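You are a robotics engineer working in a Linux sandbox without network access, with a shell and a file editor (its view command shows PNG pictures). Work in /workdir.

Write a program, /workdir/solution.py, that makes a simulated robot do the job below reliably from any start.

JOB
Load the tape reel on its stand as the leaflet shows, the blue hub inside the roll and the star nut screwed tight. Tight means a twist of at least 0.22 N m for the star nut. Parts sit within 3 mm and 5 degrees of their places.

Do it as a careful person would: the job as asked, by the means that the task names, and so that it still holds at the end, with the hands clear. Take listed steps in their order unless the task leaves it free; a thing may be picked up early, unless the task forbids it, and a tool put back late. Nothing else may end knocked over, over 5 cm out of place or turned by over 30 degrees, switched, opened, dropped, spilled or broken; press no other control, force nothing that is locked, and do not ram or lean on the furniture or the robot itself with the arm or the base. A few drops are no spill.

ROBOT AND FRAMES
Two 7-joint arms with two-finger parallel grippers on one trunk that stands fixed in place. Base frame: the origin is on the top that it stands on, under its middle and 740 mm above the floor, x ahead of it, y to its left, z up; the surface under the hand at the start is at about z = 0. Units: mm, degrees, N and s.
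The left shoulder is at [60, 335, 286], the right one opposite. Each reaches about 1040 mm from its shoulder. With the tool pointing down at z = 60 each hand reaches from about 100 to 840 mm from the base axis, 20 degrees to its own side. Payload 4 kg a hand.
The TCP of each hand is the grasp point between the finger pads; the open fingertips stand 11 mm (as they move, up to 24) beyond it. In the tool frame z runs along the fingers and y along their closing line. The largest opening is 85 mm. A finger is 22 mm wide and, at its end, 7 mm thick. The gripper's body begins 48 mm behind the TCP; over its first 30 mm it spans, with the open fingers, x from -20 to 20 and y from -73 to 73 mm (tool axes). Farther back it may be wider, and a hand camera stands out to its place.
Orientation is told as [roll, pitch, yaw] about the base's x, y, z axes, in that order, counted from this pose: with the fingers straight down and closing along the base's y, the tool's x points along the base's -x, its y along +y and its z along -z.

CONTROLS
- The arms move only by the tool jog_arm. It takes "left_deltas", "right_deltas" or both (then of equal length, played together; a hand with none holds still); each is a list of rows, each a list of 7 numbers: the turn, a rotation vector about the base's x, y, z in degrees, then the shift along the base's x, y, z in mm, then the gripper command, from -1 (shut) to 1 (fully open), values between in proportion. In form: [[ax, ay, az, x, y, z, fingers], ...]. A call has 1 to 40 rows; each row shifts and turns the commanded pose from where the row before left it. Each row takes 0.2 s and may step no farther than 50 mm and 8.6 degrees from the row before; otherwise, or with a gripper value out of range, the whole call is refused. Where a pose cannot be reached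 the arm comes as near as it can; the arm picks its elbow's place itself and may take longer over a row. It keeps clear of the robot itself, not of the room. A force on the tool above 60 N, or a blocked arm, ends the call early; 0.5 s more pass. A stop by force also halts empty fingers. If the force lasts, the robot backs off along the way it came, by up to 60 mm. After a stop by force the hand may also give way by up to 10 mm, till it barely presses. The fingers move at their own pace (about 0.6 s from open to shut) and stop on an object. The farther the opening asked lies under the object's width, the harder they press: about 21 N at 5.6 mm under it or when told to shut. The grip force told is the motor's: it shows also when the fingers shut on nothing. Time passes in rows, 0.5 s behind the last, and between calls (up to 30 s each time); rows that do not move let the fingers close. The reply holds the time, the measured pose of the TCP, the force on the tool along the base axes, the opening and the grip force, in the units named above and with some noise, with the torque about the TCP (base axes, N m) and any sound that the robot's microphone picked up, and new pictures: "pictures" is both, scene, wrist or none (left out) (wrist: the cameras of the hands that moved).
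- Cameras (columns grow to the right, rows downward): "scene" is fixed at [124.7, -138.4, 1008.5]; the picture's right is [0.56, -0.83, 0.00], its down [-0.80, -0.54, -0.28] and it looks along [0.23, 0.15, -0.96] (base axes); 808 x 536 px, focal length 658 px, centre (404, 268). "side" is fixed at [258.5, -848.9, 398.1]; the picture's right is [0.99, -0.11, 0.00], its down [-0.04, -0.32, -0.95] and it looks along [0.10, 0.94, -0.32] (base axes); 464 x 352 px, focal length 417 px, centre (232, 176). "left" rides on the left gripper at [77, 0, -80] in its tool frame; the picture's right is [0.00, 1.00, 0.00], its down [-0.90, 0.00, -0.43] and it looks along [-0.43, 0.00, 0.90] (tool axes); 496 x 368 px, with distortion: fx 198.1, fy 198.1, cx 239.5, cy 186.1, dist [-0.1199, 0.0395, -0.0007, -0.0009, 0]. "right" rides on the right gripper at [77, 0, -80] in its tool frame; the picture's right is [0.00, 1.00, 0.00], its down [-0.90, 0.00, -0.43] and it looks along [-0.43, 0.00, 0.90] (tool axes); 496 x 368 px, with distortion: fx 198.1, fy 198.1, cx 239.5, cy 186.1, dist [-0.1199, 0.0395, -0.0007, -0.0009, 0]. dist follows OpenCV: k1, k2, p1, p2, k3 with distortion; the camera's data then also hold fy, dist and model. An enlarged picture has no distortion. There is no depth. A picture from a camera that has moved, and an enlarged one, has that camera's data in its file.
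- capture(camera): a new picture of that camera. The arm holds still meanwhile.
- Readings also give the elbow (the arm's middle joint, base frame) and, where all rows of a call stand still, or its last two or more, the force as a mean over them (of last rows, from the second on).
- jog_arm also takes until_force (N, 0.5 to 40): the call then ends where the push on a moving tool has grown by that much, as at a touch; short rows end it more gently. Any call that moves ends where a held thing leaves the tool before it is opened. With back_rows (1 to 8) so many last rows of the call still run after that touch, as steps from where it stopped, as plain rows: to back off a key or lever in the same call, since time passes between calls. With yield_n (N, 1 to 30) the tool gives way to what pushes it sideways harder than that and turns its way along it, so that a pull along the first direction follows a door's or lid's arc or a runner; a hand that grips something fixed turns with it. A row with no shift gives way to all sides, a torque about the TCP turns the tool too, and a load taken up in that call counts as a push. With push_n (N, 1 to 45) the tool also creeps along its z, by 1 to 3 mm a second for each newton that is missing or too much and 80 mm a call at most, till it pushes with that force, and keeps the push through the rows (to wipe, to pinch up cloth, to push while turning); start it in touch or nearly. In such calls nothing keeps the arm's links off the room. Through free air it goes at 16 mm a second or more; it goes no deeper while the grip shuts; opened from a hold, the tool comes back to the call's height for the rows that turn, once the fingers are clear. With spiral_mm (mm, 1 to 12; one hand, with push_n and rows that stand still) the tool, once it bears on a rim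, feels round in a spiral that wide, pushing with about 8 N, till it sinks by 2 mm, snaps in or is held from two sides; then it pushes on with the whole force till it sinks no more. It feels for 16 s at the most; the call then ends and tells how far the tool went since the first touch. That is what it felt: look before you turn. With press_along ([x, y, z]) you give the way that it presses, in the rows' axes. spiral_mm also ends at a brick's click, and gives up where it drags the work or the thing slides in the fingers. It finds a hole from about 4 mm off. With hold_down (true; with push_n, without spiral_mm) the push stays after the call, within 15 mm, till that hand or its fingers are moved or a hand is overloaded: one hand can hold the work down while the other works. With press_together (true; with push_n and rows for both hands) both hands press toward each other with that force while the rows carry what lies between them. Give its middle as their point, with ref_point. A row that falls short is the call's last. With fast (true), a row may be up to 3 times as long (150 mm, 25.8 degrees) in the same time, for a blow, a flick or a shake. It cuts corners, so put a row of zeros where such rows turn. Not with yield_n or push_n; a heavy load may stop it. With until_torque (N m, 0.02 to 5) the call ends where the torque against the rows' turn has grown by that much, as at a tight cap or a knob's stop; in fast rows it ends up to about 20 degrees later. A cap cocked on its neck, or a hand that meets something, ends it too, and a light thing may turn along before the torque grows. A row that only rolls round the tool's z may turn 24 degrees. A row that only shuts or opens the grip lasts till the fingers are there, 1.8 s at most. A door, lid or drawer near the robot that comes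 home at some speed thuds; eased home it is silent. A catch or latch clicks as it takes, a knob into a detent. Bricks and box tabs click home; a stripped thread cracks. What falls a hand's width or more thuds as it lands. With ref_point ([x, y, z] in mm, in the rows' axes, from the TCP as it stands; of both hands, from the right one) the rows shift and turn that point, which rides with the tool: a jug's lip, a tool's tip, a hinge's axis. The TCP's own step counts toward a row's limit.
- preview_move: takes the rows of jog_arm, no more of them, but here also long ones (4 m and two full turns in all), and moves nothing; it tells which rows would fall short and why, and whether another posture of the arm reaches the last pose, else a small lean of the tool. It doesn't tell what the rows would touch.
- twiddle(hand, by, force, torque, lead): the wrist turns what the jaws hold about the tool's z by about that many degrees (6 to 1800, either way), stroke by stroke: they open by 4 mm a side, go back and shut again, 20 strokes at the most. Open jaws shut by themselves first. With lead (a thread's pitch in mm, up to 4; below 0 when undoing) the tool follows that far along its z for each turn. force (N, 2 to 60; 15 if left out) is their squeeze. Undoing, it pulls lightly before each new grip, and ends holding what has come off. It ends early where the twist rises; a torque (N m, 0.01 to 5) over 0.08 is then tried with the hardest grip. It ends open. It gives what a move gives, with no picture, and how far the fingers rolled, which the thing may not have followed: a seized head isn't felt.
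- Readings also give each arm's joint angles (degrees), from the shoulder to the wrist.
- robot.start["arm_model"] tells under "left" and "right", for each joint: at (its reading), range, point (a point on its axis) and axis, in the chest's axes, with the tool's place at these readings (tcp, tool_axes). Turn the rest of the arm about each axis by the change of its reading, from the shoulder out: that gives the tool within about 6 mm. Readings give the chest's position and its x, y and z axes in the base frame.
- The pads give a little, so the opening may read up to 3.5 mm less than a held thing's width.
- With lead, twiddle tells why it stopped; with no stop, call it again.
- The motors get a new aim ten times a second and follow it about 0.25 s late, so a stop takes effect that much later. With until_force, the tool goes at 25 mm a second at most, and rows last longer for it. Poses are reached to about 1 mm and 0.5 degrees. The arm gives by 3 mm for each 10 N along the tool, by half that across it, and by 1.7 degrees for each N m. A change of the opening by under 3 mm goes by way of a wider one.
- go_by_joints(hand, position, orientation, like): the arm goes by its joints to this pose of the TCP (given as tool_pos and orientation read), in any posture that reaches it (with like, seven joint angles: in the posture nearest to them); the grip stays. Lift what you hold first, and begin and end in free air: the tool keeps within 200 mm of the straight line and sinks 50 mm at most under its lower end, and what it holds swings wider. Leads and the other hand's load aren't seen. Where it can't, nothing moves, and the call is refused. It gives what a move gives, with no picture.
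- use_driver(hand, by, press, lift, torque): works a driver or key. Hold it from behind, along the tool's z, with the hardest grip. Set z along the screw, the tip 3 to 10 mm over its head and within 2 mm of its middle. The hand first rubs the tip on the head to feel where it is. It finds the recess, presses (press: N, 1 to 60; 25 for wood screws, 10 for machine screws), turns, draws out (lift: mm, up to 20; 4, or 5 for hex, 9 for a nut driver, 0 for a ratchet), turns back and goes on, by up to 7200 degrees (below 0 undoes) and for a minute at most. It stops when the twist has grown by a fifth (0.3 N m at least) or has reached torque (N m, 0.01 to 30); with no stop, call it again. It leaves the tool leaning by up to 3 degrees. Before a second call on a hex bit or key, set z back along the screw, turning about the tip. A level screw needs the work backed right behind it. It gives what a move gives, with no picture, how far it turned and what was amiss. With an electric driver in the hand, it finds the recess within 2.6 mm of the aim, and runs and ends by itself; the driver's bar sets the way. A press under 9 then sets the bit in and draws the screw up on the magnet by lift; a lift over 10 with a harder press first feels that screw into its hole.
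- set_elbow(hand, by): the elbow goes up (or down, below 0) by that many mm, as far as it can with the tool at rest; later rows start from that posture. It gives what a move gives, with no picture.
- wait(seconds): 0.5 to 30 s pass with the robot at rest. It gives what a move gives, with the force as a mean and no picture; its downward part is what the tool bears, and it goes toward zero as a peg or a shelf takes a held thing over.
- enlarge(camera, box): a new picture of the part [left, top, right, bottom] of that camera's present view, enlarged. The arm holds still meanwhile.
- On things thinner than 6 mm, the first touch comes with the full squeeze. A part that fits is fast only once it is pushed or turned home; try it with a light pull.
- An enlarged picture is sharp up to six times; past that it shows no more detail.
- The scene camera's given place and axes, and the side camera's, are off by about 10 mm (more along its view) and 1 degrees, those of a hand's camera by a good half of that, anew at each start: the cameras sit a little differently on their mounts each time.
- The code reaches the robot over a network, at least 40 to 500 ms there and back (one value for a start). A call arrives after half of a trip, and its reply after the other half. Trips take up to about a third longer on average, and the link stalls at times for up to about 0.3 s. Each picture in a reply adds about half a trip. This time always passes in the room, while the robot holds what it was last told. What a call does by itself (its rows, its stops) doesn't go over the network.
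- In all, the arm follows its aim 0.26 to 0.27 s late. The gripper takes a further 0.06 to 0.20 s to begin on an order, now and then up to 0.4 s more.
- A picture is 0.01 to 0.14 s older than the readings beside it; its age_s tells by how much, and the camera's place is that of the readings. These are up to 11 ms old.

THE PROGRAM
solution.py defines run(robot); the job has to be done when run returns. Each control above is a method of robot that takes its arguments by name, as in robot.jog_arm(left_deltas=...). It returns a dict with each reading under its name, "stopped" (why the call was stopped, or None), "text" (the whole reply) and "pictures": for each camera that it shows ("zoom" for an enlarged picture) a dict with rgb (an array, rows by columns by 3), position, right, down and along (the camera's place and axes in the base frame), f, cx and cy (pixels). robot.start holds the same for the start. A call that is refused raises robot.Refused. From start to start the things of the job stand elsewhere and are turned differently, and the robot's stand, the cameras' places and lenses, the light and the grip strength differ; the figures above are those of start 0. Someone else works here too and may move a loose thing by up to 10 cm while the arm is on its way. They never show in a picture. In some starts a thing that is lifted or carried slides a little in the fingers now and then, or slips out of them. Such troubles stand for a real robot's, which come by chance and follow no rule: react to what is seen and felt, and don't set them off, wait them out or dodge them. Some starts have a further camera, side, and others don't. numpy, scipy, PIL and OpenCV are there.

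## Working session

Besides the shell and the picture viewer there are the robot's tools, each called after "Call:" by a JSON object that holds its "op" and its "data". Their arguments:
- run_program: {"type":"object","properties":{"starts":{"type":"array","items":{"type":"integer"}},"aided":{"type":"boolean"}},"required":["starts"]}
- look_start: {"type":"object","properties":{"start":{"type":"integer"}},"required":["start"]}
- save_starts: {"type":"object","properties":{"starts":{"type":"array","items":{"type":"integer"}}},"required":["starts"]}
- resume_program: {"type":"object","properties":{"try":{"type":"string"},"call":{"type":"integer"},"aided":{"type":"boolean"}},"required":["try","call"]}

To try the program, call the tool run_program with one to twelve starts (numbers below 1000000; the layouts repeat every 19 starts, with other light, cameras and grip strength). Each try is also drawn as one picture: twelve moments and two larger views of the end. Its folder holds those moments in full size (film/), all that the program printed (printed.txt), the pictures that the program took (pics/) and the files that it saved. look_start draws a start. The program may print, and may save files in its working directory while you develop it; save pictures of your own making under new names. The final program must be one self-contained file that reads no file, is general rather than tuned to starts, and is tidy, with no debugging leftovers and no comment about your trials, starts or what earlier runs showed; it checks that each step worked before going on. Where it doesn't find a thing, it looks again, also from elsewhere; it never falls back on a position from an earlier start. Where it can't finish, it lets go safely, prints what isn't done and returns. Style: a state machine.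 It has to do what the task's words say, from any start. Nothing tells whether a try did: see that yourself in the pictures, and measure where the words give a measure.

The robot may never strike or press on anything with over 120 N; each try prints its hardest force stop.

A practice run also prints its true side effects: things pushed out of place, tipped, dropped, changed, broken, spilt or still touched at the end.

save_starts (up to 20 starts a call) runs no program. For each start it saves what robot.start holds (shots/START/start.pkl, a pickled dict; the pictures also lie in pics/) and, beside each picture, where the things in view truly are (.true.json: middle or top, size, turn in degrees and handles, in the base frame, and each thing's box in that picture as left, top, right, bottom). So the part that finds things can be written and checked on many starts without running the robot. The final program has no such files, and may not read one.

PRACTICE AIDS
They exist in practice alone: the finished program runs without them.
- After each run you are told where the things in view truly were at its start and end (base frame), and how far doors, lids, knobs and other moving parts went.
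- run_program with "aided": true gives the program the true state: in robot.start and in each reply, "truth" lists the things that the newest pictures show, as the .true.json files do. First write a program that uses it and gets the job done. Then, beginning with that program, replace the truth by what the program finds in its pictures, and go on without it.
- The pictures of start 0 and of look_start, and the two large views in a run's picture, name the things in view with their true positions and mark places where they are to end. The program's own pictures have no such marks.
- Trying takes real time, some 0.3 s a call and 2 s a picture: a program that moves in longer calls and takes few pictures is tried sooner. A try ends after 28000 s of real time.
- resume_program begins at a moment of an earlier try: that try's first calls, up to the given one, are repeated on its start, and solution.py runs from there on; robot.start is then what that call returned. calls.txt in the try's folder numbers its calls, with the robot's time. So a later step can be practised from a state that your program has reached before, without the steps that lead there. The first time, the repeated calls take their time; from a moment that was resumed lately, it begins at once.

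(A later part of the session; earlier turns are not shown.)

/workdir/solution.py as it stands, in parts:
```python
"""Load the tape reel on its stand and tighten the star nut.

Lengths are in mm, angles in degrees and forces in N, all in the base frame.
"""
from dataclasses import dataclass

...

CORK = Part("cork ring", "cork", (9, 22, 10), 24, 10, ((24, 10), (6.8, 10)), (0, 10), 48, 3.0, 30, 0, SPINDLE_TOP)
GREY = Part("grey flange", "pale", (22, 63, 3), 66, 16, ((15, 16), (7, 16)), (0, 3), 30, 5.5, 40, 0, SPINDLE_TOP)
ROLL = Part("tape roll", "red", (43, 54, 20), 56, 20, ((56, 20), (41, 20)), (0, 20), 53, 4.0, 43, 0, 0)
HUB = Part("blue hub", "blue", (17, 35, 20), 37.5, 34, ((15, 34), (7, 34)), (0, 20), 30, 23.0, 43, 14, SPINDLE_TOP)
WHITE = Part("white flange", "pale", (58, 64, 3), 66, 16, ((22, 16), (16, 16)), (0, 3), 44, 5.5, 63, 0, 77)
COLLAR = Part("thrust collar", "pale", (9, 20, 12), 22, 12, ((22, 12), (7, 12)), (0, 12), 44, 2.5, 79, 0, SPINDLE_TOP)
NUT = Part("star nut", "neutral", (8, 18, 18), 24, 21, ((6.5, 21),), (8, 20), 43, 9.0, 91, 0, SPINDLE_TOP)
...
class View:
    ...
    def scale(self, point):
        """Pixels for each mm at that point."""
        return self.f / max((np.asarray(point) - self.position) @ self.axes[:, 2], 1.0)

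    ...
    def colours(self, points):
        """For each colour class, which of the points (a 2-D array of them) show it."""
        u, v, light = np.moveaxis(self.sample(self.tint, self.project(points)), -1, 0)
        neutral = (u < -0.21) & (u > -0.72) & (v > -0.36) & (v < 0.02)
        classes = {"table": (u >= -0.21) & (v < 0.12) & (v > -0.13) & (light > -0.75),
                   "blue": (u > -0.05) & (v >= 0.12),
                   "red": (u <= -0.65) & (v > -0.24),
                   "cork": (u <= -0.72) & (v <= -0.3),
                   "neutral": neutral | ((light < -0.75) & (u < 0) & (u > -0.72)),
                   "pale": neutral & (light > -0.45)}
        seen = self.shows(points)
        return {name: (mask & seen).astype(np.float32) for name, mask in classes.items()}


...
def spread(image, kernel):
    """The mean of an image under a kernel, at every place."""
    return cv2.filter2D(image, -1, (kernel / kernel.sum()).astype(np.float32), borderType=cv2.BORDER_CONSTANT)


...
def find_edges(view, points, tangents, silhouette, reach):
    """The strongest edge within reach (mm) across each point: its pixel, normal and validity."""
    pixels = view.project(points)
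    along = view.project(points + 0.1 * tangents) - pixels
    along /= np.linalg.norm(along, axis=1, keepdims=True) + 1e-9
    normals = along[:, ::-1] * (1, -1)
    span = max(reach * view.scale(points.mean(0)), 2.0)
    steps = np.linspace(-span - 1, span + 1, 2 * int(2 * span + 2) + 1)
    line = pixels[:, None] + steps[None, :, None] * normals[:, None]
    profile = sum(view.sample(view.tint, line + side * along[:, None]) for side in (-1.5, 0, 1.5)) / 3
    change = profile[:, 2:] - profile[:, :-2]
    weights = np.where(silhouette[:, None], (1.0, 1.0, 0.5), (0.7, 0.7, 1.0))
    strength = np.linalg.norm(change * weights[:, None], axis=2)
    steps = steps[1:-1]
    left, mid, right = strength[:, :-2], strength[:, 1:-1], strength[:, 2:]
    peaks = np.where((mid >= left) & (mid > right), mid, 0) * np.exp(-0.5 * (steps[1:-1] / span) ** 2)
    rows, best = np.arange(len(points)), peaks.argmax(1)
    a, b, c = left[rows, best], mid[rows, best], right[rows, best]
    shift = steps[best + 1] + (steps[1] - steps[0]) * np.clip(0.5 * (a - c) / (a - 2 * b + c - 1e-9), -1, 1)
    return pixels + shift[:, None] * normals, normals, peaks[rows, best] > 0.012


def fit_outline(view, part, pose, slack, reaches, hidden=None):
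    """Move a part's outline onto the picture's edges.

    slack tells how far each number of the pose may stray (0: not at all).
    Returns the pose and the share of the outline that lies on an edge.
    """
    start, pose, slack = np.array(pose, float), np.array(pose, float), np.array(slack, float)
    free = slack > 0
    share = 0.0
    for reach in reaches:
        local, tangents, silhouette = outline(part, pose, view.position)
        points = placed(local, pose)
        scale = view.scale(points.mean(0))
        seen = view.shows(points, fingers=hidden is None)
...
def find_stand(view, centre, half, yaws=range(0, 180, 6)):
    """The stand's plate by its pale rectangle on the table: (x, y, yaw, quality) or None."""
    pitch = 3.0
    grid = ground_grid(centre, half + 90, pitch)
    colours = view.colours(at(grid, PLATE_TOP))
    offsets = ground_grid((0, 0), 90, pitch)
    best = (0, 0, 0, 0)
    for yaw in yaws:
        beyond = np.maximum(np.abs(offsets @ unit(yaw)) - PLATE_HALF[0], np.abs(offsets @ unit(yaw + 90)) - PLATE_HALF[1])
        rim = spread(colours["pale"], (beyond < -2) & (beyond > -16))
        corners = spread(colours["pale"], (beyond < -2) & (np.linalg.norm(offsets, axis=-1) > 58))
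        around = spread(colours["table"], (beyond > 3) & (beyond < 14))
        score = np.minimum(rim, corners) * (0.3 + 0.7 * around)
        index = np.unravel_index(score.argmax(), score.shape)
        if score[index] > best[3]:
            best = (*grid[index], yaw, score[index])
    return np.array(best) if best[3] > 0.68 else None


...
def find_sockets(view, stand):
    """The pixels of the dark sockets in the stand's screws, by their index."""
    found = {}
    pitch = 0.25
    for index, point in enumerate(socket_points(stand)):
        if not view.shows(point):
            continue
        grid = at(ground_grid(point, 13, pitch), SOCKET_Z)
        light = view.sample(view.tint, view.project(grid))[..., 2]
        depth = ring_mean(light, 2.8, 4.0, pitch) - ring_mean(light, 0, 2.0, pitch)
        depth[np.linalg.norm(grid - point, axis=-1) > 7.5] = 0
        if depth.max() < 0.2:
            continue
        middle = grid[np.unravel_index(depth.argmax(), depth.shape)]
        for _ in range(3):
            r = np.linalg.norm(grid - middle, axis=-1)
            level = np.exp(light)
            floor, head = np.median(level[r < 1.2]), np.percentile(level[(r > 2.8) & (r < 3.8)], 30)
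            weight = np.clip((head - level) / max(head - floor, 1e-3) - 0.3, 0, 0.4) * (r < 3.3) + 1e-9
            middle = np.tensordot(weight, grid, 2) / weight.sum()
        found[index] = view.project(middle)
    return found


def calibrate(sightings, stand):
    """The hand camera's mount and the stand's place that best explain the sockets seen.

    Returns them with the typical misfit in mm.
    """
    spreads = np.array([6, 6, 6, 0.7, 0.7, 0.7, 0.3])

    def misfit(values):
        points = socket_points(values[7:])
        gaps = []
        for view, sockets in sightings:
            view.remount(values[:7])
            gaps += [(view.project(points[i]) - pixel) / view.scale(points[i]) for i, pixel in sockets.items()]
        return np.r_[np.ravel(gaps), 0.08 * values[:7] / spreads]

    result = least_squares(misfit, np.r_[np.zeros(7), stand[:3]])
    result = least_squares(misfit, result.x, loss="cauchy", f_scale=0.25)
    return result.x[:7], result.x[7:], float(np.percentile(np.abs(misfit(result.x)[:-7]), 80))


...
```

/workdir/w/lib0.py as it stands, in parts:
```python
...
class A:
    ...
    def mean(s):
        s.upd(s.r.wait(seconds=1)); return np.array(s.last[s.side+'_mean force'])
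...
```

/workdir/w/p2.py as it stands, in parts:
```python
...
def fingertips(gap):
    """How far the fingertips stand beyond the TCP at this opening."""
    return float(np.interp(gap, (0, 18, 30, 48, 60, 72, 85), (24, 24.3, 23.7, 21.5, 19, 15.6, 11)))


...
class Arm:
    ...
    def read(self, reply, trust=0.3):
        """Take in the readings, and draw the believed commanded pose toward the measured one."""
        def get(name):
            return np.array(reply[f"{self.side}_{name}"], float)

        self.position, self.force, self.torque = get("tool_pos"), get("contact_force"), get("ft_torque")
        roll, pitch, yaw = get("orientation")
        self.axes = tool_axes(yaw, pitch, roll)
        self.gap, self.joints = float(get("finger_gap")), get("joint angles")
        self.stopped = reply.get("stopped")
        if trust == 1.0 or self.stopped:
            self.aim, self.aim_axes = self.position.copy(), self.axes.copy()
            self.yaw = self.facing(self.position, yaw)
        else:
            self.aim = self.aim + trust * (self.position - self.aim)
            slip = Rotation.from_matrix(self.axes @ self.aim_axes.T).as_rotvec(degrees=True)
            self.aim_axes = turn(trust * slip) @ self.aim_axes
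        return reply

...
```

```bash
cd /workdir; cp w/p1.py w/p1_old.py; cp w/p2.py w/p2_old.py; cat > w/p1.py <<'EOF'
"""Load the tape reel on its stand and tighten the star nut.

Lengths are in mm, angles in degrees and forces in N, all in the base frame unless told otherwise.
A part's pose is [x, y, z, tilt about x, tilt about y, yaw] of the middle of its underside.
"""
import copy
from dataclasses import dataclass
from enum import Enum, auto

import cv2
import numpy as np
from scipy.optimize import least_squares
from scipy.spatial.transform import Rotation

# --------------------------------------------------------------------- the work

PLATE_HALF, PLATE_TOP = (60.0, 45.0), 12.0      # the stand's plate
SOCKET_HALF, SOCKET_Z = (49.0, 34.0), 14.6      # the sockets of its four screws
SPINDLE_RADIUS, SPINDLE_TOP = 6.0, 100.5
THREAD_PITCH = 1.75
TIGHT = 0.35                                    # N m, well over the 0.22 asked for
LOBE_CIRCLE, LOBE_RADIUS = 17.5, 6.5            # the star nut's lobes
WINDOW_CIRCLE, WINDOW_RADIUS = 46.0, 11.2       # the white flange's windows
LEAFLET_TOP = 265.0


@dataclass(frozen=True)
class Part:
    name: str
    colour: str
    face: tuple        # inner radius, outer radius and height of its main face
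    radius: float
    height: float
    rims: tuple        # radius and height of each circle that shows from above
    width: float       # opening of the fingers that hold it
    tip: float         # height of the fingertips over its underside
    entry: float       # height of its underside where it meets what guides it
    seat: float        # height of its underside on the stand


CORK = Part("cork ring", "cork", (9, 22, 10), 24, 10, ((24, 10), (6.2, 9.7)), 48, 2.5, 100.5, 30)
GREY = Part("grey flange", "pale", (22, 63, 3), 66, 16, ((65.8, 3.3), (15, 14.8), (6, 15.6)), 30, 5.5, 100.5, 40)
ROLL = Part("tape roll", "red", (43, 54, 20), 56, 20, ((56, 19.2), (41, 20.3), (37.9, 20.3)), 53, 4.0, 47, 43)
HUB = Part("blue hub", "blue", (17, 35, 20), 37.5, 34, ((37.2, 20.5), (15, 33.5), (6.1, 34)), 30, 22.5, 87, 43)
WHITE = Part("white flange", "pale", (59, 64, 3), 66, 16, ((66, 3.5), (22, 15.7), (15.1, 16.2)), 44, 5.5, 77, 63)
COLLAR = Part("thrust collar", "pale", (9, 20, 12), 22, 12, ((22, 11.9), (6.15, 11.8)), 44, 2.5, 100.5, 79)
NUT = Part("star nut", "neutral", (8, 18, 20), 24, 22, ((6.35, 21.1),), 43, 8.0, 100.5, 91)
ORDER = (CORK, GREY, ROLL, HUB, WHITE, COLLAR, NUT)


def unit(angle):
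    a = np.radians(angle)
    return np.stack([np.cos(a), np.sin(a)], -1)


def azimuth(v):
    return float(np.degrees(np.arctan2(v[1], v[0])))


def at(xy, z):
    xy = np.asarray(xy, float)[..., :2]
    return np.concatenate([xy, np.broadcast_to(np.asarray(z, float), xy.shape[:-1])[..., None]], -1)


def norm(v):
    return float(np.linalg.norm(v))


def apart(a, b):
    """The level distance between places."""
    return np.linalg.norm(np.asarray(a, float)[..., :2] - np.asarray(b, float)[..., :2], axis=-1)


def turn(rotvec):
    return Rotation.from_rotvec(rotvec, degrees=True).as_matrix()


def hand_axes(yaw, lean=0.0, roll=0.0):
    """The hand's own frame: z runs up the fingers, y along their closing line, -x to the camera."""
    return Rotation.from_euler("xyz", [roll, lean, yaw], degrees=True).as_matrix()


def fingertips(gap):
    """How far the fingertips stand beyond the TCP at this opening."""
    return float(np.interp(gap, (0, 18, 30, 48, 60, 72, 85), (24, 24.3, 23.7, 21.5, 19, 15.6, 11)))


# ----------------------------------------------------------------------- vision

CAMERA_PLACE = np.array([-77.0, 0.0, 80.0])     # in the hand's frame
CAMERA_AXES = np.array([[0.0, 0.902, 0.432], [1.0, 0.0, 0.0], [0.0, 0.432, -0.902]])


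class Camera:
    """Where a picture was taken from; a hand's camera also has a mount error and fingers in view."""

    def __init__(self, picture, mount=np.zeros(6), gap=None):
        self.given = (np.array(picture["position"], float),
                      np.stack([picture["right"], picture["down"], picture["along"]], 1))
        self.f = float(picture["f"])
        self.centre = np.array([picture["cx"], picture["cy"]]) - 0.5
        self.size = np.array(picture["rgb"].shape[1::-1])
        self.dist = picture.get("dist")
        self.gap = gap
        self.hand = self.given[1] @ CAMERA_AXES.T
        self.tcp = self.given[0] - self.hand @ CAMERA_PLACE
        self.remount(mount)

    def remount(self, mount):
        """Correct the given camera by a shift and a turn in its own axes."""
        position, axes = self.given
        self.position = position + axes @ mount[:3]
        self.axes = axes @ turn(mount[3:])

    def from_hand(self):
        """The same, with all places told in the hand's frame."""
        other = copy.copy(self)
        other.position, other.axes = (self.position - self.tcp) @ self.hand, self.hand.T @ self.axes
        other.tcp, other.hand = np.zeros(3), np.eye(3)
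        return other

    def project(self, points):
        local = (np.asarray(points, float) - self.position) @ self.axes
        s = np.clip(local[..., :2] / np.maximum(local[..., 2:], 1e-3), -3, 3)
        if self.dist is not None:
            k1, k2, p1, p2, k3 = self.dist
            x, y = s[..., 0], s[..., 1]
            r2 = x * x + y * y
            gain = 1 + r2 * (k1 + r2 * (k2 + r2 * k3))
            s = np.stack([x * gain + 2 * p1 * x * y + p2 * (r2 + 2 * x * x),
                          y * gain + 2 * p2 * x * y + p1 * (r2 + 2 * y * y)], -1)
        return self.centre + self.f * s

    def shows(self, points):
        """Which points lie in the picture, and not behind the hand's fingers."""
        pixels = self.project(points)
        seen = np.all((pixels > 1) & (pixels < self.size - 2), -1)
        if self.gap is not None:
            eye = (self.position - self.tcp) @ self.hand
            rays = (points - self.position) @ self.hand
            for x in (-12.0, 0.0, 12.0):
                share = np.minimum((x - eye[0]) / np.maximum(rays[..., 0], 1e-3), 1)
                p = eye + share[..., None] * rays
                beside = (np.abs(p[..., 1]) > self.gap / 2 - 1.5) & (p[..., 2] > -fingertips(self.gap) - 2)
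                seen &= ~((p[..., 0] > -12.5) & (beside | (p[..., 2] > 35)))
        return seen

    def scale(self, point):
        """Pixels for each mm at that point."""
        return self.f / max((np.asarray(point) - self.position) @ self.axes[:, 2], 1.0)


class View(Camera):
    """A picture with its camera. Its tint is log(blue/red), log(blue/green) and log(brightness),
    each less that of the table."""

    def __init__(self, picture, mount=np.zeros(6), gap=None, table=None):
        super().__init__(picture, mount, gap)
        soft = cv2.GaussianBlur(picture["rgb"].astype(np.float32), (0, 0), 0.8) + 8
        red, green, blue = cv2.split(np.log(soft))
        tint = cv2.merge([blue - red, blue - green, np.log(soft.mean(2))])
        bluish = (tint[..., 0] > 0.22) & (tint[..., 1] > 0.03) & (tint[..., 1] < 0.3) & (tint[..., 2] > 4)
        if table is None or bluish.mean() > 0.15:
            table = np.median(tint[bluish], 0) if bluish.any() else (0.41, 0.15, 5.0)
        self.table = np.float32(table)
        self.tint = tint - self.table

    def sample(self, pixels):
        """The tint at a 2-D array of pixels."""
        return cv2.remap(self.tint, pixels.astype(np.float32), None, cv2.INTER_LINEAR, borderMode=cv2.BORDER_REPLICATE)

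    def colours(self, points):
        """For each colour class, which of the points (a 2-D array of them) show it."""
        u, v, light = np.moveaxis(self.sample(self.project(points)), -1, 0)
        neutral = (u < -0.21) & (u > -0.72) & (v > -0.36) & (v < 0.02)
        classes = {"table": (u >= -0.21) & (v < 0.12) & (v > -0.13) & (light > -0.75),
                   "blue": (u > -0.05) & (v >= 0.12),
                   "red": (u <= -0.65) & (v > -0.24),
                   "cork": (u <= -0.72) & (v <= -0.3),
                   "neutral": neutral | ((light < -0.75) & (u < 0) & (u > -0.72)),
                   "pale": neutral & (light > -0.45),
                   "dark": light < -0.38}
        seen = self.shows(points)
        return {name: (mask & seen).astype(np.float32) for name, mask in classes.items()}


def ground_grid(centre, half, pitch):
    steps = pitch * np.arange(-np.ceil(half / pitch), np.ceil(half / pitch) + 1)
    return np.stack(np.meshgrid(centre[0] + steps, centre[1] + steps, indexing="ij"), -1)


def spread(image, kernel):
    """The mean of an image under a kernel, at every place."""
    return cv2.filter2D(image, -1, (kernel / kernel.sum()).astype(np.float32), borderType=cv2.BORDER_CONSTANT)


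def ring_mean(image, inner, outer, pitch):
    r = apart(ground_grid((0, 0), outer, pitch), (0, 0))
    return spread(image, (r >= inner) & (r <= outer))


def peak(score):
    return np.unravel_index(score.argmax(), score.shape)


def find_part(view, part, centre, half):
    """Places within half of centre where the part's colour lies in its shape, best first: (score, xy)."""
    inner, outer, z = part.face
    pitch = 2.0
    grid = ground_grid(centre, half + part.radius + 20, pitch)
    colours = view.colours(at(grid, z))
    own, table = colours[part.colour], colours["table"]
    fill = ring_mean(own, inner, outer, pitch)
    around = ring_mean(table, part.radius + 5, part.radius + 16, pitch)
    score = fill + 0.3 * around - 0.5 * ring_mean(own, part.radius + 2, part.radius + 9, pitch)
    valid = (fill > 0.55) & (around > 0.3)
    if part in (GREY, WHITE):
        windows = ring_mean(table, WINDOW_CIRCLE - 6, WINDOW_CIRCLE + 6, pitch)
        valid &= (windows < 0.12) & (fill > 0.75) if part is GREY else (windows > 0.15) & (windows < 0.6)
        valid &= ring_mean(own, 24, 32, pitch) > 0.6
    if part in (COLLAR, NUT):
        dark = ring_mean(colours["dark"], 11, 22, pitch)
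        score -= np.minimum(dark, 0.3) if part is COLLAR else 0.3 - np.minimum(dark, 0.3)
        valid &= (around > 0.5) & (ring_mean(table, 13, 17, pitch) < 0.2)
    score[~valid | (apart(grid, centre) > half)] = 0
    matches = []
    while score.max() > 0.6 and len(matches) < 3:
        matches.append((float(score.max()), grid[peak(score)]))
        score[apart(grid, matches[-1][1]) < part.radius + 15] = 0
    return matches


def outline(part, pose, eye):
    """Points on the edges of a part that show from eye, and their outward normals, in its own frame."""
    eye = pose_axes(pose).T @ (eye - pose[:3])
    pieces = []

    def arc(centre, radius, angles, near, far):
        out = unit(angles)
        xy = np.asarray(centre) + radius * out
        pieces.append(np.c_[at(xy, np.where(np.sum((eye[:2] - xy) * out, 1) > 0, near, far)), at(out, 0)])

    for radius, z in part.rims:
        arc((0, 0), radius, np.arange(0, 360, 5.0 if radius > 10 else 9.0), z, z)
    for angle in range(0, 360, 60):
        if part is NUT:
            arc(LOBE_CIRCLE * unit(angle), LOBE_RADIUS, angle + np.arange(-60, 61, 10.0), 9.0, 19.5)
        if part is WHITE:
            arc(WINDOW_CIRCLE * unit(angle), WINDOW_RADIUS, np.arange(0, 360, 20.0), 3.0, 3.0)
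    return np.hsplit(np.vstack(pieces), 2)


def pose_axes(pose):
    pose = np.asarray(pose)
    return turn(pose[..., 3:6] * (1, 1, 0)) @ turn(pose[..., 3:6] * (0, 0, 1))


def placed(points, pose):
    """Points of a part at one pose, or at each of several."""
    return points @ np.swapaxes(pose_axes(pose), -1, -2) + np.asarray(pose)[..., None, :3]


def contrast(view, part, poses, width):
    """How much of the part's outline has a change of tint across it, for each of the poses."""
    points, normals = outline(part, poses[len(poses) // 2], view.position)
    outer, inner = (view.sample(view.project(placed(points + side * normals, poses))) for side in (width, -width))
    seen = view.shows(placed(points, poses))
    change = np.minimum(np.linalg.norm(outer - inner, axis=-1) / 0.25, 1)
    return np.sum(change * seen, 1) / np.maximum(seen.sum(1), 0.6 * len(points))


def find_edges(view, points, normals, reach):
    """The strongest edge within reach (mm) across each point: its pixel, normal and validity."""
    pixels = view.project(points)
    along = view.project(points + 0.1 * np.cross((0, 0, 1), normals)) - pixels
    along /= np.linalg.norm(along, axis=1, keepdims=True) + 1e-9
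    across = along[:, ::-1] * (1, -1)
    span = max(reach * view.scale(points.mean(0)), 2.0)
    steps = np.linspace(-span - 1, span + 1, 2 * int(2 * span + 2) + 1)
    line = pixels[:, None] + steps[None, :, None] * across[:, None]
    profile = sum(view.sample(line + side * along[:, None]) for side in (-1.5, 0, 1.5)) / 3
    strength = np.linalg.norm(profile[:, 2:] - profile[:, :-2], axis=2)
    left, mid, right = strength[:, :-2], strength[:, 1:-1], strength[:, 2:]
    peaks = np.where((mid >= left) & (mid > right), mid, 0) * np.exp(-0.5 * (steps[2:-2] / span) ** 2)
    rows, best = np.arange(len(points)), peaks.argmax(1)
    a, b, c = left[rows, best], mid[rows, best], right[rows, best]
    shift = steps[best + 2] + (steps[1] - steps[0]) * np.clip(0.5 * (a - c) / (a - 2 * b + c - 1e-9), -1, 1)
    return pixels + shift[:, None] * across, across, peaks[rows, best] > 0.015


def fit_outline(view, part, pose, slack, reaches=(2.5, 1.5, 1.2)):
    """Move a part's outline onto the picture's edges.

    slack tells how far each number of the pose may stray (0: not at all).
    Returns the pose and the share of the outline that lies on an edge.
    """
    start, pose, slack = np.array(pose, float), np.array(pose, float), np.array(slack, float)
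    free = slack > 0
    share = 0.0
    for reach in reaches:
        local, normals = outline(part, pose, view.position)
        points = placed(local, pose)
        scale = view.scale(points.mean(0))
        seen = view.shows(points)
        pixels, across, found = find_edges(view, points, normals @ pose_axes(pose).T, reach)
        use = seen & found
        if use.sum() < 15:
            return start, 0.0

        def misfit(values):
            pose[free] = values
            gaps = np.sum((view.project(placed(local[use], pose)) - pixels[use]) * across[use], 1)
            return np.r_[gaps / scale, 0.3 * (values - start[free]) / slack[free]]

        result = least_squares(misfit, pose[free], loss="cauchy", f_scale=max(reach / 4, 0.5 / scale), max_nfev=15)
        gaps = misfit(result.x)[:use.sum()]
        share = np.sum(np.abs(gaps) < max(0.5, 0.8 / scale)) / max(seen.sum(), 0.6 * len(seen))
    return pose, float(share)


def match_outline(view, part, pose, changes, slack):
    """Try a pose with all combinations of the changes to its six numbers, and refine the likeliest."""
    poses = pose + np.stack(np.meshgrid(*changes, indexing="ij"), -1).reshape(-1, 6)
    score = contrast(view, part, poses, 1.0)
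    fits = [fit_outline(view, part, pose, slack)]
    for _ in range(3):
        best = poses[score.argmax()]
        fits.append(fit_outline(view, part, best, slack))
        score[np.linalg.norm((poses - best) / (3, 3, 5, 9, 9, 12), axis=1) < 1] = 0
    return max(fits, key=lambda fit: fit[1])


def locate(view, part, place, z=0.0):
    """The pose of a level part that lies near place, and how well it fits."""
    star = part in (NUT, WHITE)
    near = np.arange(-9, 9.1, 1.5)
    changes = (near, near, 0, 0, 0, np.arange(0, 60, 7.5) if star else 0)
    return match_outline(view, part, np.r_[place[:2], z, 0, 0, 0], changes, (9, 9, 0, 0, 0, 20 * star))


def find_stand(view, centre, half, yaws=range(0, 180, 6)):
    """The stand's plate by its pale rectangle on the table: (x, y, yaw, quality) or None."""
    pitch = 3.0
    grid = ground_grid(centre, half + 90, pitch)
    colours = view.colours(at(grid, PLATE_TOP))
    offsets = ground_grid((0, 0), 90, pitch)
    best = (0, 0, 0, 0)
    for yaw in yaws:
        beyond = np.max(np.abs(offsets @ unit([yaw, yaw + 90]).T) - PLATE_HALF, -1)
        rim = spread(colours["pale"], (beyond < -2) & (beyond > -16))
        corners = spread(colours["pale"], (beyond < -2) & (apart(offsets, (0, 0)) > 58))
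        around = spread(colours["table"], (beyond > 3) & (beyond < 14))
        score = np.minimum(rim, corners) * (0.3 + 0.7 * around)
        if score.max() > best[3]:
            best = (*grid[peak(score)], yaw, score.max())
    return np.array(best) if best[3] > 0.68 else None


def socket_points(stand):
    corners = np.array([(1, 1), (1, -1), (-1, -1), (-1, 1)]) * SOCKET_HALF
    return at(stand[:2] + corners @ unit([stand[2], stand[2] + 90]), SOCKET_Z)


def find_sockets(view, stand):
    """The pixels of the dark sockets in the stand's screws, by their index."""
    found = {}
    pitch = 0.25
    for index, point in enumerate(socket_points(stand)):
        grid = at(ground_grid(point, 13, pitch), SOCKET_Z)
        light = view.sample(view.project(grid))[..., 2]
        depth = ring_mean(light, 2.8, 4.0, pitch) - ring_mean(light, 0, 2.0, pitch)
        depth[apart(grid, point) > 7.5] = 0
        if depth.max() < 0.2 or not view.shows(point):
            continue
        middle, level = grid[peak(depth)], np.exp(light)
        for _ in range(3):
            r = apart(grid, middle)
            floor, head = np.median(level[r < 1.2]), np.percentile(level[(r > 2.8) & (r < 3.8)], 30)
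            weight = np.clip((head - level) / max(head - floor, 1e-3) - 0.3, 0, 0.4) * (r < 3.3) + 1e-9
            middle = np.tensordot(weight, grid, 2) / weight.sum()
        found[index] = view.project(middle)
    return found


def calibrate(sightings, stand):
    """The hand camera's mount and the stand's place that best explain the sockets seen.

    Returns them with the typical misfit in mm.
    """
    spreads = np.array([6, 6, 6, 0.7, 0.7, 0.7])

    def misfit(values):
        points = socket_points(values[6:])
        gaps = []
        for view, sockets in sightings:
            view.remount(values[:6])
            gaps += [(view.project(points[i]) - pixel) / view.scale(points[i]) for i, pixel in sockets.items()]
        return np.r_[np.ravel(gaps), 0.08 * values[:6] / spreads]

    result = least_squares(misfit, np.r_[np.zeros(6), stand[:3]])
    result = least_squares(misfit, result.x, loss="cauchy", f_scale=0.25)
    return result.x[:6], result.x[6:], float(np.percentile(np.abs(misfit(result.x)[:-6]), 80))
EOF
cat > w/e.py <<'EOF'
exec(open('w/p1.py').read())
import pickle,json,time,collections
np.set_printoptions(precision=2,suppress=True,linewidth=200)
key={CORK:'cork',GREY:'grey',ROLL:'roll',HUB:'hub',WHITE:'white',COLLAR:'collar',NUT:'nut'}
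t0=time.time()
S=[(i,pickle.load(open(f'shots/{i}/start.pkl','rb'))['pictures']['scene'],json.load(open(f'shots/{i}/pics/000_scene.true.json'))['things']) for i in range(19)]
for k in (0,2,8,18):
    D=pickle.load(open(f'runs/012_start{k}/data.pkl','rb')); S.append((100+k,D['scene'],D['truth']))
for i,pic,T in S:
        v=View(pic); o=''
        for p in ORDER:
            m=find_part(v,p,np.array([450,50.]),600)
            t=[t for t in T if key[p] in t['name']][0]
            o+='%-22s'%(' '.join('%s%.2f'%('!' if apart(xy,t['centre'])>45 else '',s) for s,xy in m) or '--')
        print('%3d'%i,o)
print(time.time()-t0)
PN={p.name:p for p in ORDER}
out,M=pickle.load(open('w/parts.pkl','rb'))
for q in out:
    p=PN[q['name']]; v=View(q['pic'],q['mount'],85); c=np.array(q['truth']['centre'][:2]); t0=time.time()
    pose,share=locate(v,p,c+(5,-6))
    print(q['k'],q['side'],p.name,pose[:2]-c,round(pose[5]%60,1),q['truth']['yaw']%60,round(share,2),round(time.time()-t0,2),[round(locate(v,o,c)[1],2) for o in ORDER if o is not p])
EOF
python w/e.py
```

```text
  0 1.30                  1.29 !1.05 !0.98      1.22                  1.24                  1.28 !0.83 !0.74      1.26 !0.92 !0.92      1.30 !1.14 !1.09      
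  1 1.30                  !1.06 1.05 !0.96      1.27                  1.22                  1.27 !0.85 !0.70      1.29 !0.91 !0.91      1.30 !1.23 !1.06      
  2 1.30                  1.29 !1.05 !1.02      1.25                  1.17                  1.14 !0.84 !0.75      1.29 !0.97 !0.91      1.30 !1.00 !0.94      
  3 1.28                  1.23 !1.06 !0.94      --                    1.30                  1.30 !0.81 !0.70      1.28 !0.91 !0.90      1.30 !1.22 !1.06      
  4 1.29                  1.29 !1.02 !0.81      1.30                  1.29                  1.30 !0.81 !0.64      1.30 !0.93 !0.91      1.27 !1.05 !1.05      
  5 1.30                  1.30 !0.96 !0.83      0.72                  1.30                  1.26 !0.68 !0.64      1.30 !0.91 !0.89      1.30 !1.06 !1.02      
  6 1.30                  1.30 !1.05 !0.97      1.25                  0.92                  1.26 !0.84 !0.74      1.30 !1.18 !0.91      1.29 !1.00 !0.92      
  7 1.30                  1.30 !1.06 !0.85      1.29                  1.30                  1.30 !0.77 !0.62      1.29 !0.93 !0.91      1.30 !1.24 !1.17      
  8 1.30                  !1.05 0.82 !0.81      1.26                  1.29                  1.09 !0.82 !0.65      1.28 !1.17 !0.97      1.26 !1.14 !1.09      
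  9 1.30                  !1.08 0.93 !0.87      1.25                  1.23                  1.30 !0.79 !0.68      1.30 !0.91 !0.91      1.30 !1.08 !1.00      
 10 1.30                  1.17 !1.04 !0.83      1.29                  1.30                  0.95 !0.83 !0.60      !0.93 !0.91 !0.90     1.18 !1.10 !0.94      
 11 1.30                  1.30 !1.06 !0.90      1.28                  1.30                  1.30 !0.82 !0.67      1.24 !1.04 !0.92      1.30 !1.24 !1.16      
 12 0.77                  !1.05 !0.85 0.85      1.00                  1.27                  1.29 !0.83 !0.61      1.29 !0.91 !0.91      1.30 !1.02 !1.01      
 13 1.30                  1.30 !1.06 !0.91      1.27                  1.28                  1.30 !0.74 !0.70      1.30 !0.89 !0.89      1.30 !1.24 !1.12      
 14 1.30                  1.17 !1.03 !0.92      1.25                  1.24                  1.30 !0.79 !0.70      1.30 !0.91 !0.89      1.30 !1.13 !1.03      
 15 1.30                  !1.06 !0.94 !0.79     0.81                  1.24                  1.26 !0.85 !0.74      1.27 !1.16 !0.92      1.30 !1.00 !0.97      
 16 1.30                  1.02 !1.02 !0.90      0.99                  1.29                  1.29 !0.83 !0.68      1.17 !0.91 !0.91      1.30 !0.97 !0.96      
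 17 1.30                  1.30 !1.02 !0.83      1.28                  1.26                  1.30 !0.75 !0.60      1.30 !0.94 !0.91      1.30 !1.00 !1.00      
 18 1.30                  1.30 !1.00 !0.81      1.22                  1.28                  1.30 !0.78 !0.60      1.30 !1.02 !0.92      1.30 !1.05 !1.00      
100 1.30                  1.29 !1.05 !0.98      1.23                  1.25                  1.28 !0.83 !0.74      1.25 !0.91 !0.91      1.30 !1.00 !0.97      
102 1.30                  1.28 !1.05 !1.02      1.25                  1.17                  1.28 !0.84 !0.75      1.29 !0.91 !0.91      1.30 !1.07 !1.00      
108 1.30                  1.30 !1.06 !0.95      1.29                  1.29                  1.28 !0.84 !0.70      1.27 !1.16 !0.94      1.20 !1.10 !1.05      
118 1.30                  1.30 !1.00 !0.92      1.22                  1.29                  1.29 !0.80 !0.68      1.30 !1.02 !0.92      1.30 !1.02 !0.80      
98.87917566299438
0 left cork ring [0.28 0.98] 0.0 2.0 0.96 0.13 [0.37, 0.12, 0.19, 0.2, 0.38, 0.48]
0 left cork ring [-0.42  0.9 ] 0.0 2.0 0.96 0.11 [0.37, 0.13, 0.2, 0.19, 0.39, 0.53]
0 left tape roll [0.22 0.75] 0.0 43.0 0.97 0.11 [0.17, 0.18, 0.26, 0.21, 0.19, 0.21]
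0 left tape roll [0.11 0.98] 0.0 43.0 0.99 0.13 [0.27, 0.24, 0.36, 0.21, 0.22, 0.23]
0 right blue hub [-0.35  0.03] 0.0 29.0 0.92 0.13 [0.36, 0.43, 0.34, 0.23, 0.49, 0.4]
0 right blue hub [-0.41  0.1 ] 0.0 29.0 0.86 0.2 [0.45, 0.28, 0.46, 0.28, 0.52, 0.42]
0 right white flange [-0.09  0.45] 40.1 40.0 0.98 0.47 [0.48, 0.65, 0.17, 0.23, 0.57, 0.35]
0 right white flange [-0.02  0.6 ] 40.0 40.0 0.99 0.68 [0.46, 0.62, 0.16, 0.26, 0.41, 0.41]
0 right thrust collar [0.11 0.85] 0.0 40.0 1.0 0.12 [0.69, 0.36, 0.08, 0.15, 0.37, 0.47]
0 right thrust collar [0.03 1.04] 0.0 40.0 1.0 0.13 [0.73, 0.36, 0.11, 0.17, 0.37, 0.43]
0 right star nut [0.69 0.41] 31.2 31.0 0.98 0.24 [0.55, 0.36, 0.09, 0.33, 0.25, 0.48]
0 right star nut [0.04 0.73] 31.2 31.0 0.97 0.34 [0.5, 0.42, 0.09, 0.41, 0.28, 0.47]
2 left tape roll [0.45 1.21] 0.0 37.0 0.99 0.2 [0.21, 0.13, 0.21, 0.15, 0.19, 0.25]
2 left tape roll [0.41 1.05] 0.0 37.0 0.99 0.11 [0.18, 0.17, 0.28, 0.18, 0.21, 0.22]
2 left blue hub [-0.01  0.46] 0.0 57.0 0.9 0.12 [0.28, 0.54, 0.26, 0.29, 0.34, 0.35]
2 left blue hub [0.01 0.45] 0.0 57.0 0.96 0.11 [0.32, 0.36, 0.26, 0.23, 0.33, 0.4]
2 left star nut [0.47 0.39] 48.8 49.0 0.92 0.25 [0.4, 0.38, 0.1, 0.42, 0.26, 0.47]
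2 left star nut [0.25 0.92] 48.3 49.0 0.86 0.24 [0.49, 0.37, 0.15, 0.39, 0.26, 0.44]
2 right cork ring [0.18 0.59] 0.0 14.0 0.96 0.12 [0.36, 0.12, 0.13, 0.17, 0.4, 0.43]
2 right cork ring [0.24 0.79] 0.0 14.0 0.95 0.14 [0.39, 0.08, 0.16, 0.15, 0.43, 0.47]
2 right grey flange [0.   0.57] 0.0 41.0 0.9 0.1 [0.46, 0.07, 0.22, 0.4, 0.42, 0.22]
2 right grey flange [-0.09  0.33] 0.0 41.0 0.99 0.11 [0.53, 0.08, 0.3, 0.48, 0.52, 0.25]
2 right thrust collar [0.46 0.59] 0.0 9.0 0.82 0.1 [0.53, 0.24, 0.09, 0.2, 0.37, 0.53]
2 right thrust collar [0.86 0.68] 0.0 9.0 0.99 0.12 [0.61, 0.36, 0.11, 0.15, 0.36, 0.41]
8 left cork ring [0.51 0.81] 0.0 27.0 1.0 0.11 [0.37, 0.12, 0.14, 0.14, 0.37, 0.44]
8 left cork ring [0.4  1.08] 0.0 27.0 0.97 0.11 [0.36, 0.11, 0.16, 0.14, 0.39, 0.46]
8 left grey flange [0.02 0.46] 0.0 47.0 0.89 0.12 [0.46, 0.07, 0.24, 0.35, 0.43, 0.25]
8 left grey flange [0.38 0.46] 0.0 47.0 1.0 0.1 [0.53, 0.08, 0.26, 0.49, 0.49, 0.27]
8 left blue hub [0.38 0.41] 0.0 50.0 0.92 0.2 [0.36, 0.42, 0.25, 0.3, 0.37, 0.29]
8 left blue hub [0.44 0.31] 0.0 50.0 0.9 0.13 [0.29, 0.36, 0.25, 0.23, 0.35, 0.37]
8 left thrust collar [0.13 0.56] 0.0 27.0 0.9 0.1 [0.55, 0.36, 0.13, 0.18, 0.21, 0.53]
8 left thrust collar [0.25 0.56] 0.0 27.0 1.0 0.1 [0.54, 0.36, 0.11, 0.18, 0.37, 0.42]
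8 left star nut [0.49 0.03] 17.8 18.0 0.86 0.2 [0.51, 0.38, 0.12, 0.39, 0.28, 0.46]
8 left star nut [0.22 0.36] 18.0 18.0 1.0 0.23 [0.49, 0.35, 0.1, 0.38, 0.24, 0.45]
8 right white flange [0.81 0.11] 40.2 40.0 0.96 0.44 [0.47, 0.8, 0.16, 0.25, 0.7, 0.35]
8 right white flange [0.58 0.51] 40.2 40.0 1.0 0.49 [0.47, 0.71, 0.18, 0.26, 0.56, 0.4]
18 left cork ring [-0.15 -0.62] 0.0 15.0 0.95 0.09 [0.37, 0.12, 0.18, 0.14, 0.38, 0.5]
18 left cork ring [-0.22 -0.63] 0.0 15.0 0.97 0.16 [0.36, 0.1, 0.2, 0.19, 0.4, 0.47]
18 left white flange [-0.92 -1.06] 21.9 22.0 0.99 0.32 [0.52, 0.67, 0.17, 0.24, 0.56, 0.35]
18 left white flange [-0.49 -1.08] 21.9 22.0 0.99 0.31 [0.39, 0.68, 0.16, 0.29, 0.49, 0.35]
18 left star nut [-0.32 -0.92] 35.1 35.0 0.98 0.2 [0.46, 0.4, 0.1, 0.38, 0.29, 0.48]
18 left star nut [-0.11 -0.62] 35.2 35.0 0.95 0.2 [0.46, 0.39, 0.12, 0.44, 0.23, 0.51]
18 right tape roll [-0.14 -0.29] 0.0 58.0 1.0 0.11 [0.18, 0.2, 0.24, 0.19, 0.18, 0.17]
18 right tape roll [-0.23 -0.25] 0.0 58.0 0.99 0.11 [0.19, 0.13, 0.22, 0.14, 0.14, 0.21]
18 right thrust collar [-0.27 -0.86] 0.0 55.0 1.0 0.08 [0.72, 0.35, 0.0, 0.13, 0.35, 0.41]
18 right thrust collar [-0.64 -0.77] 0.0 55.0 1.0 0.09 [0.54, 0.36, 0.1, 0.18, 0.37, 0.52]
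```

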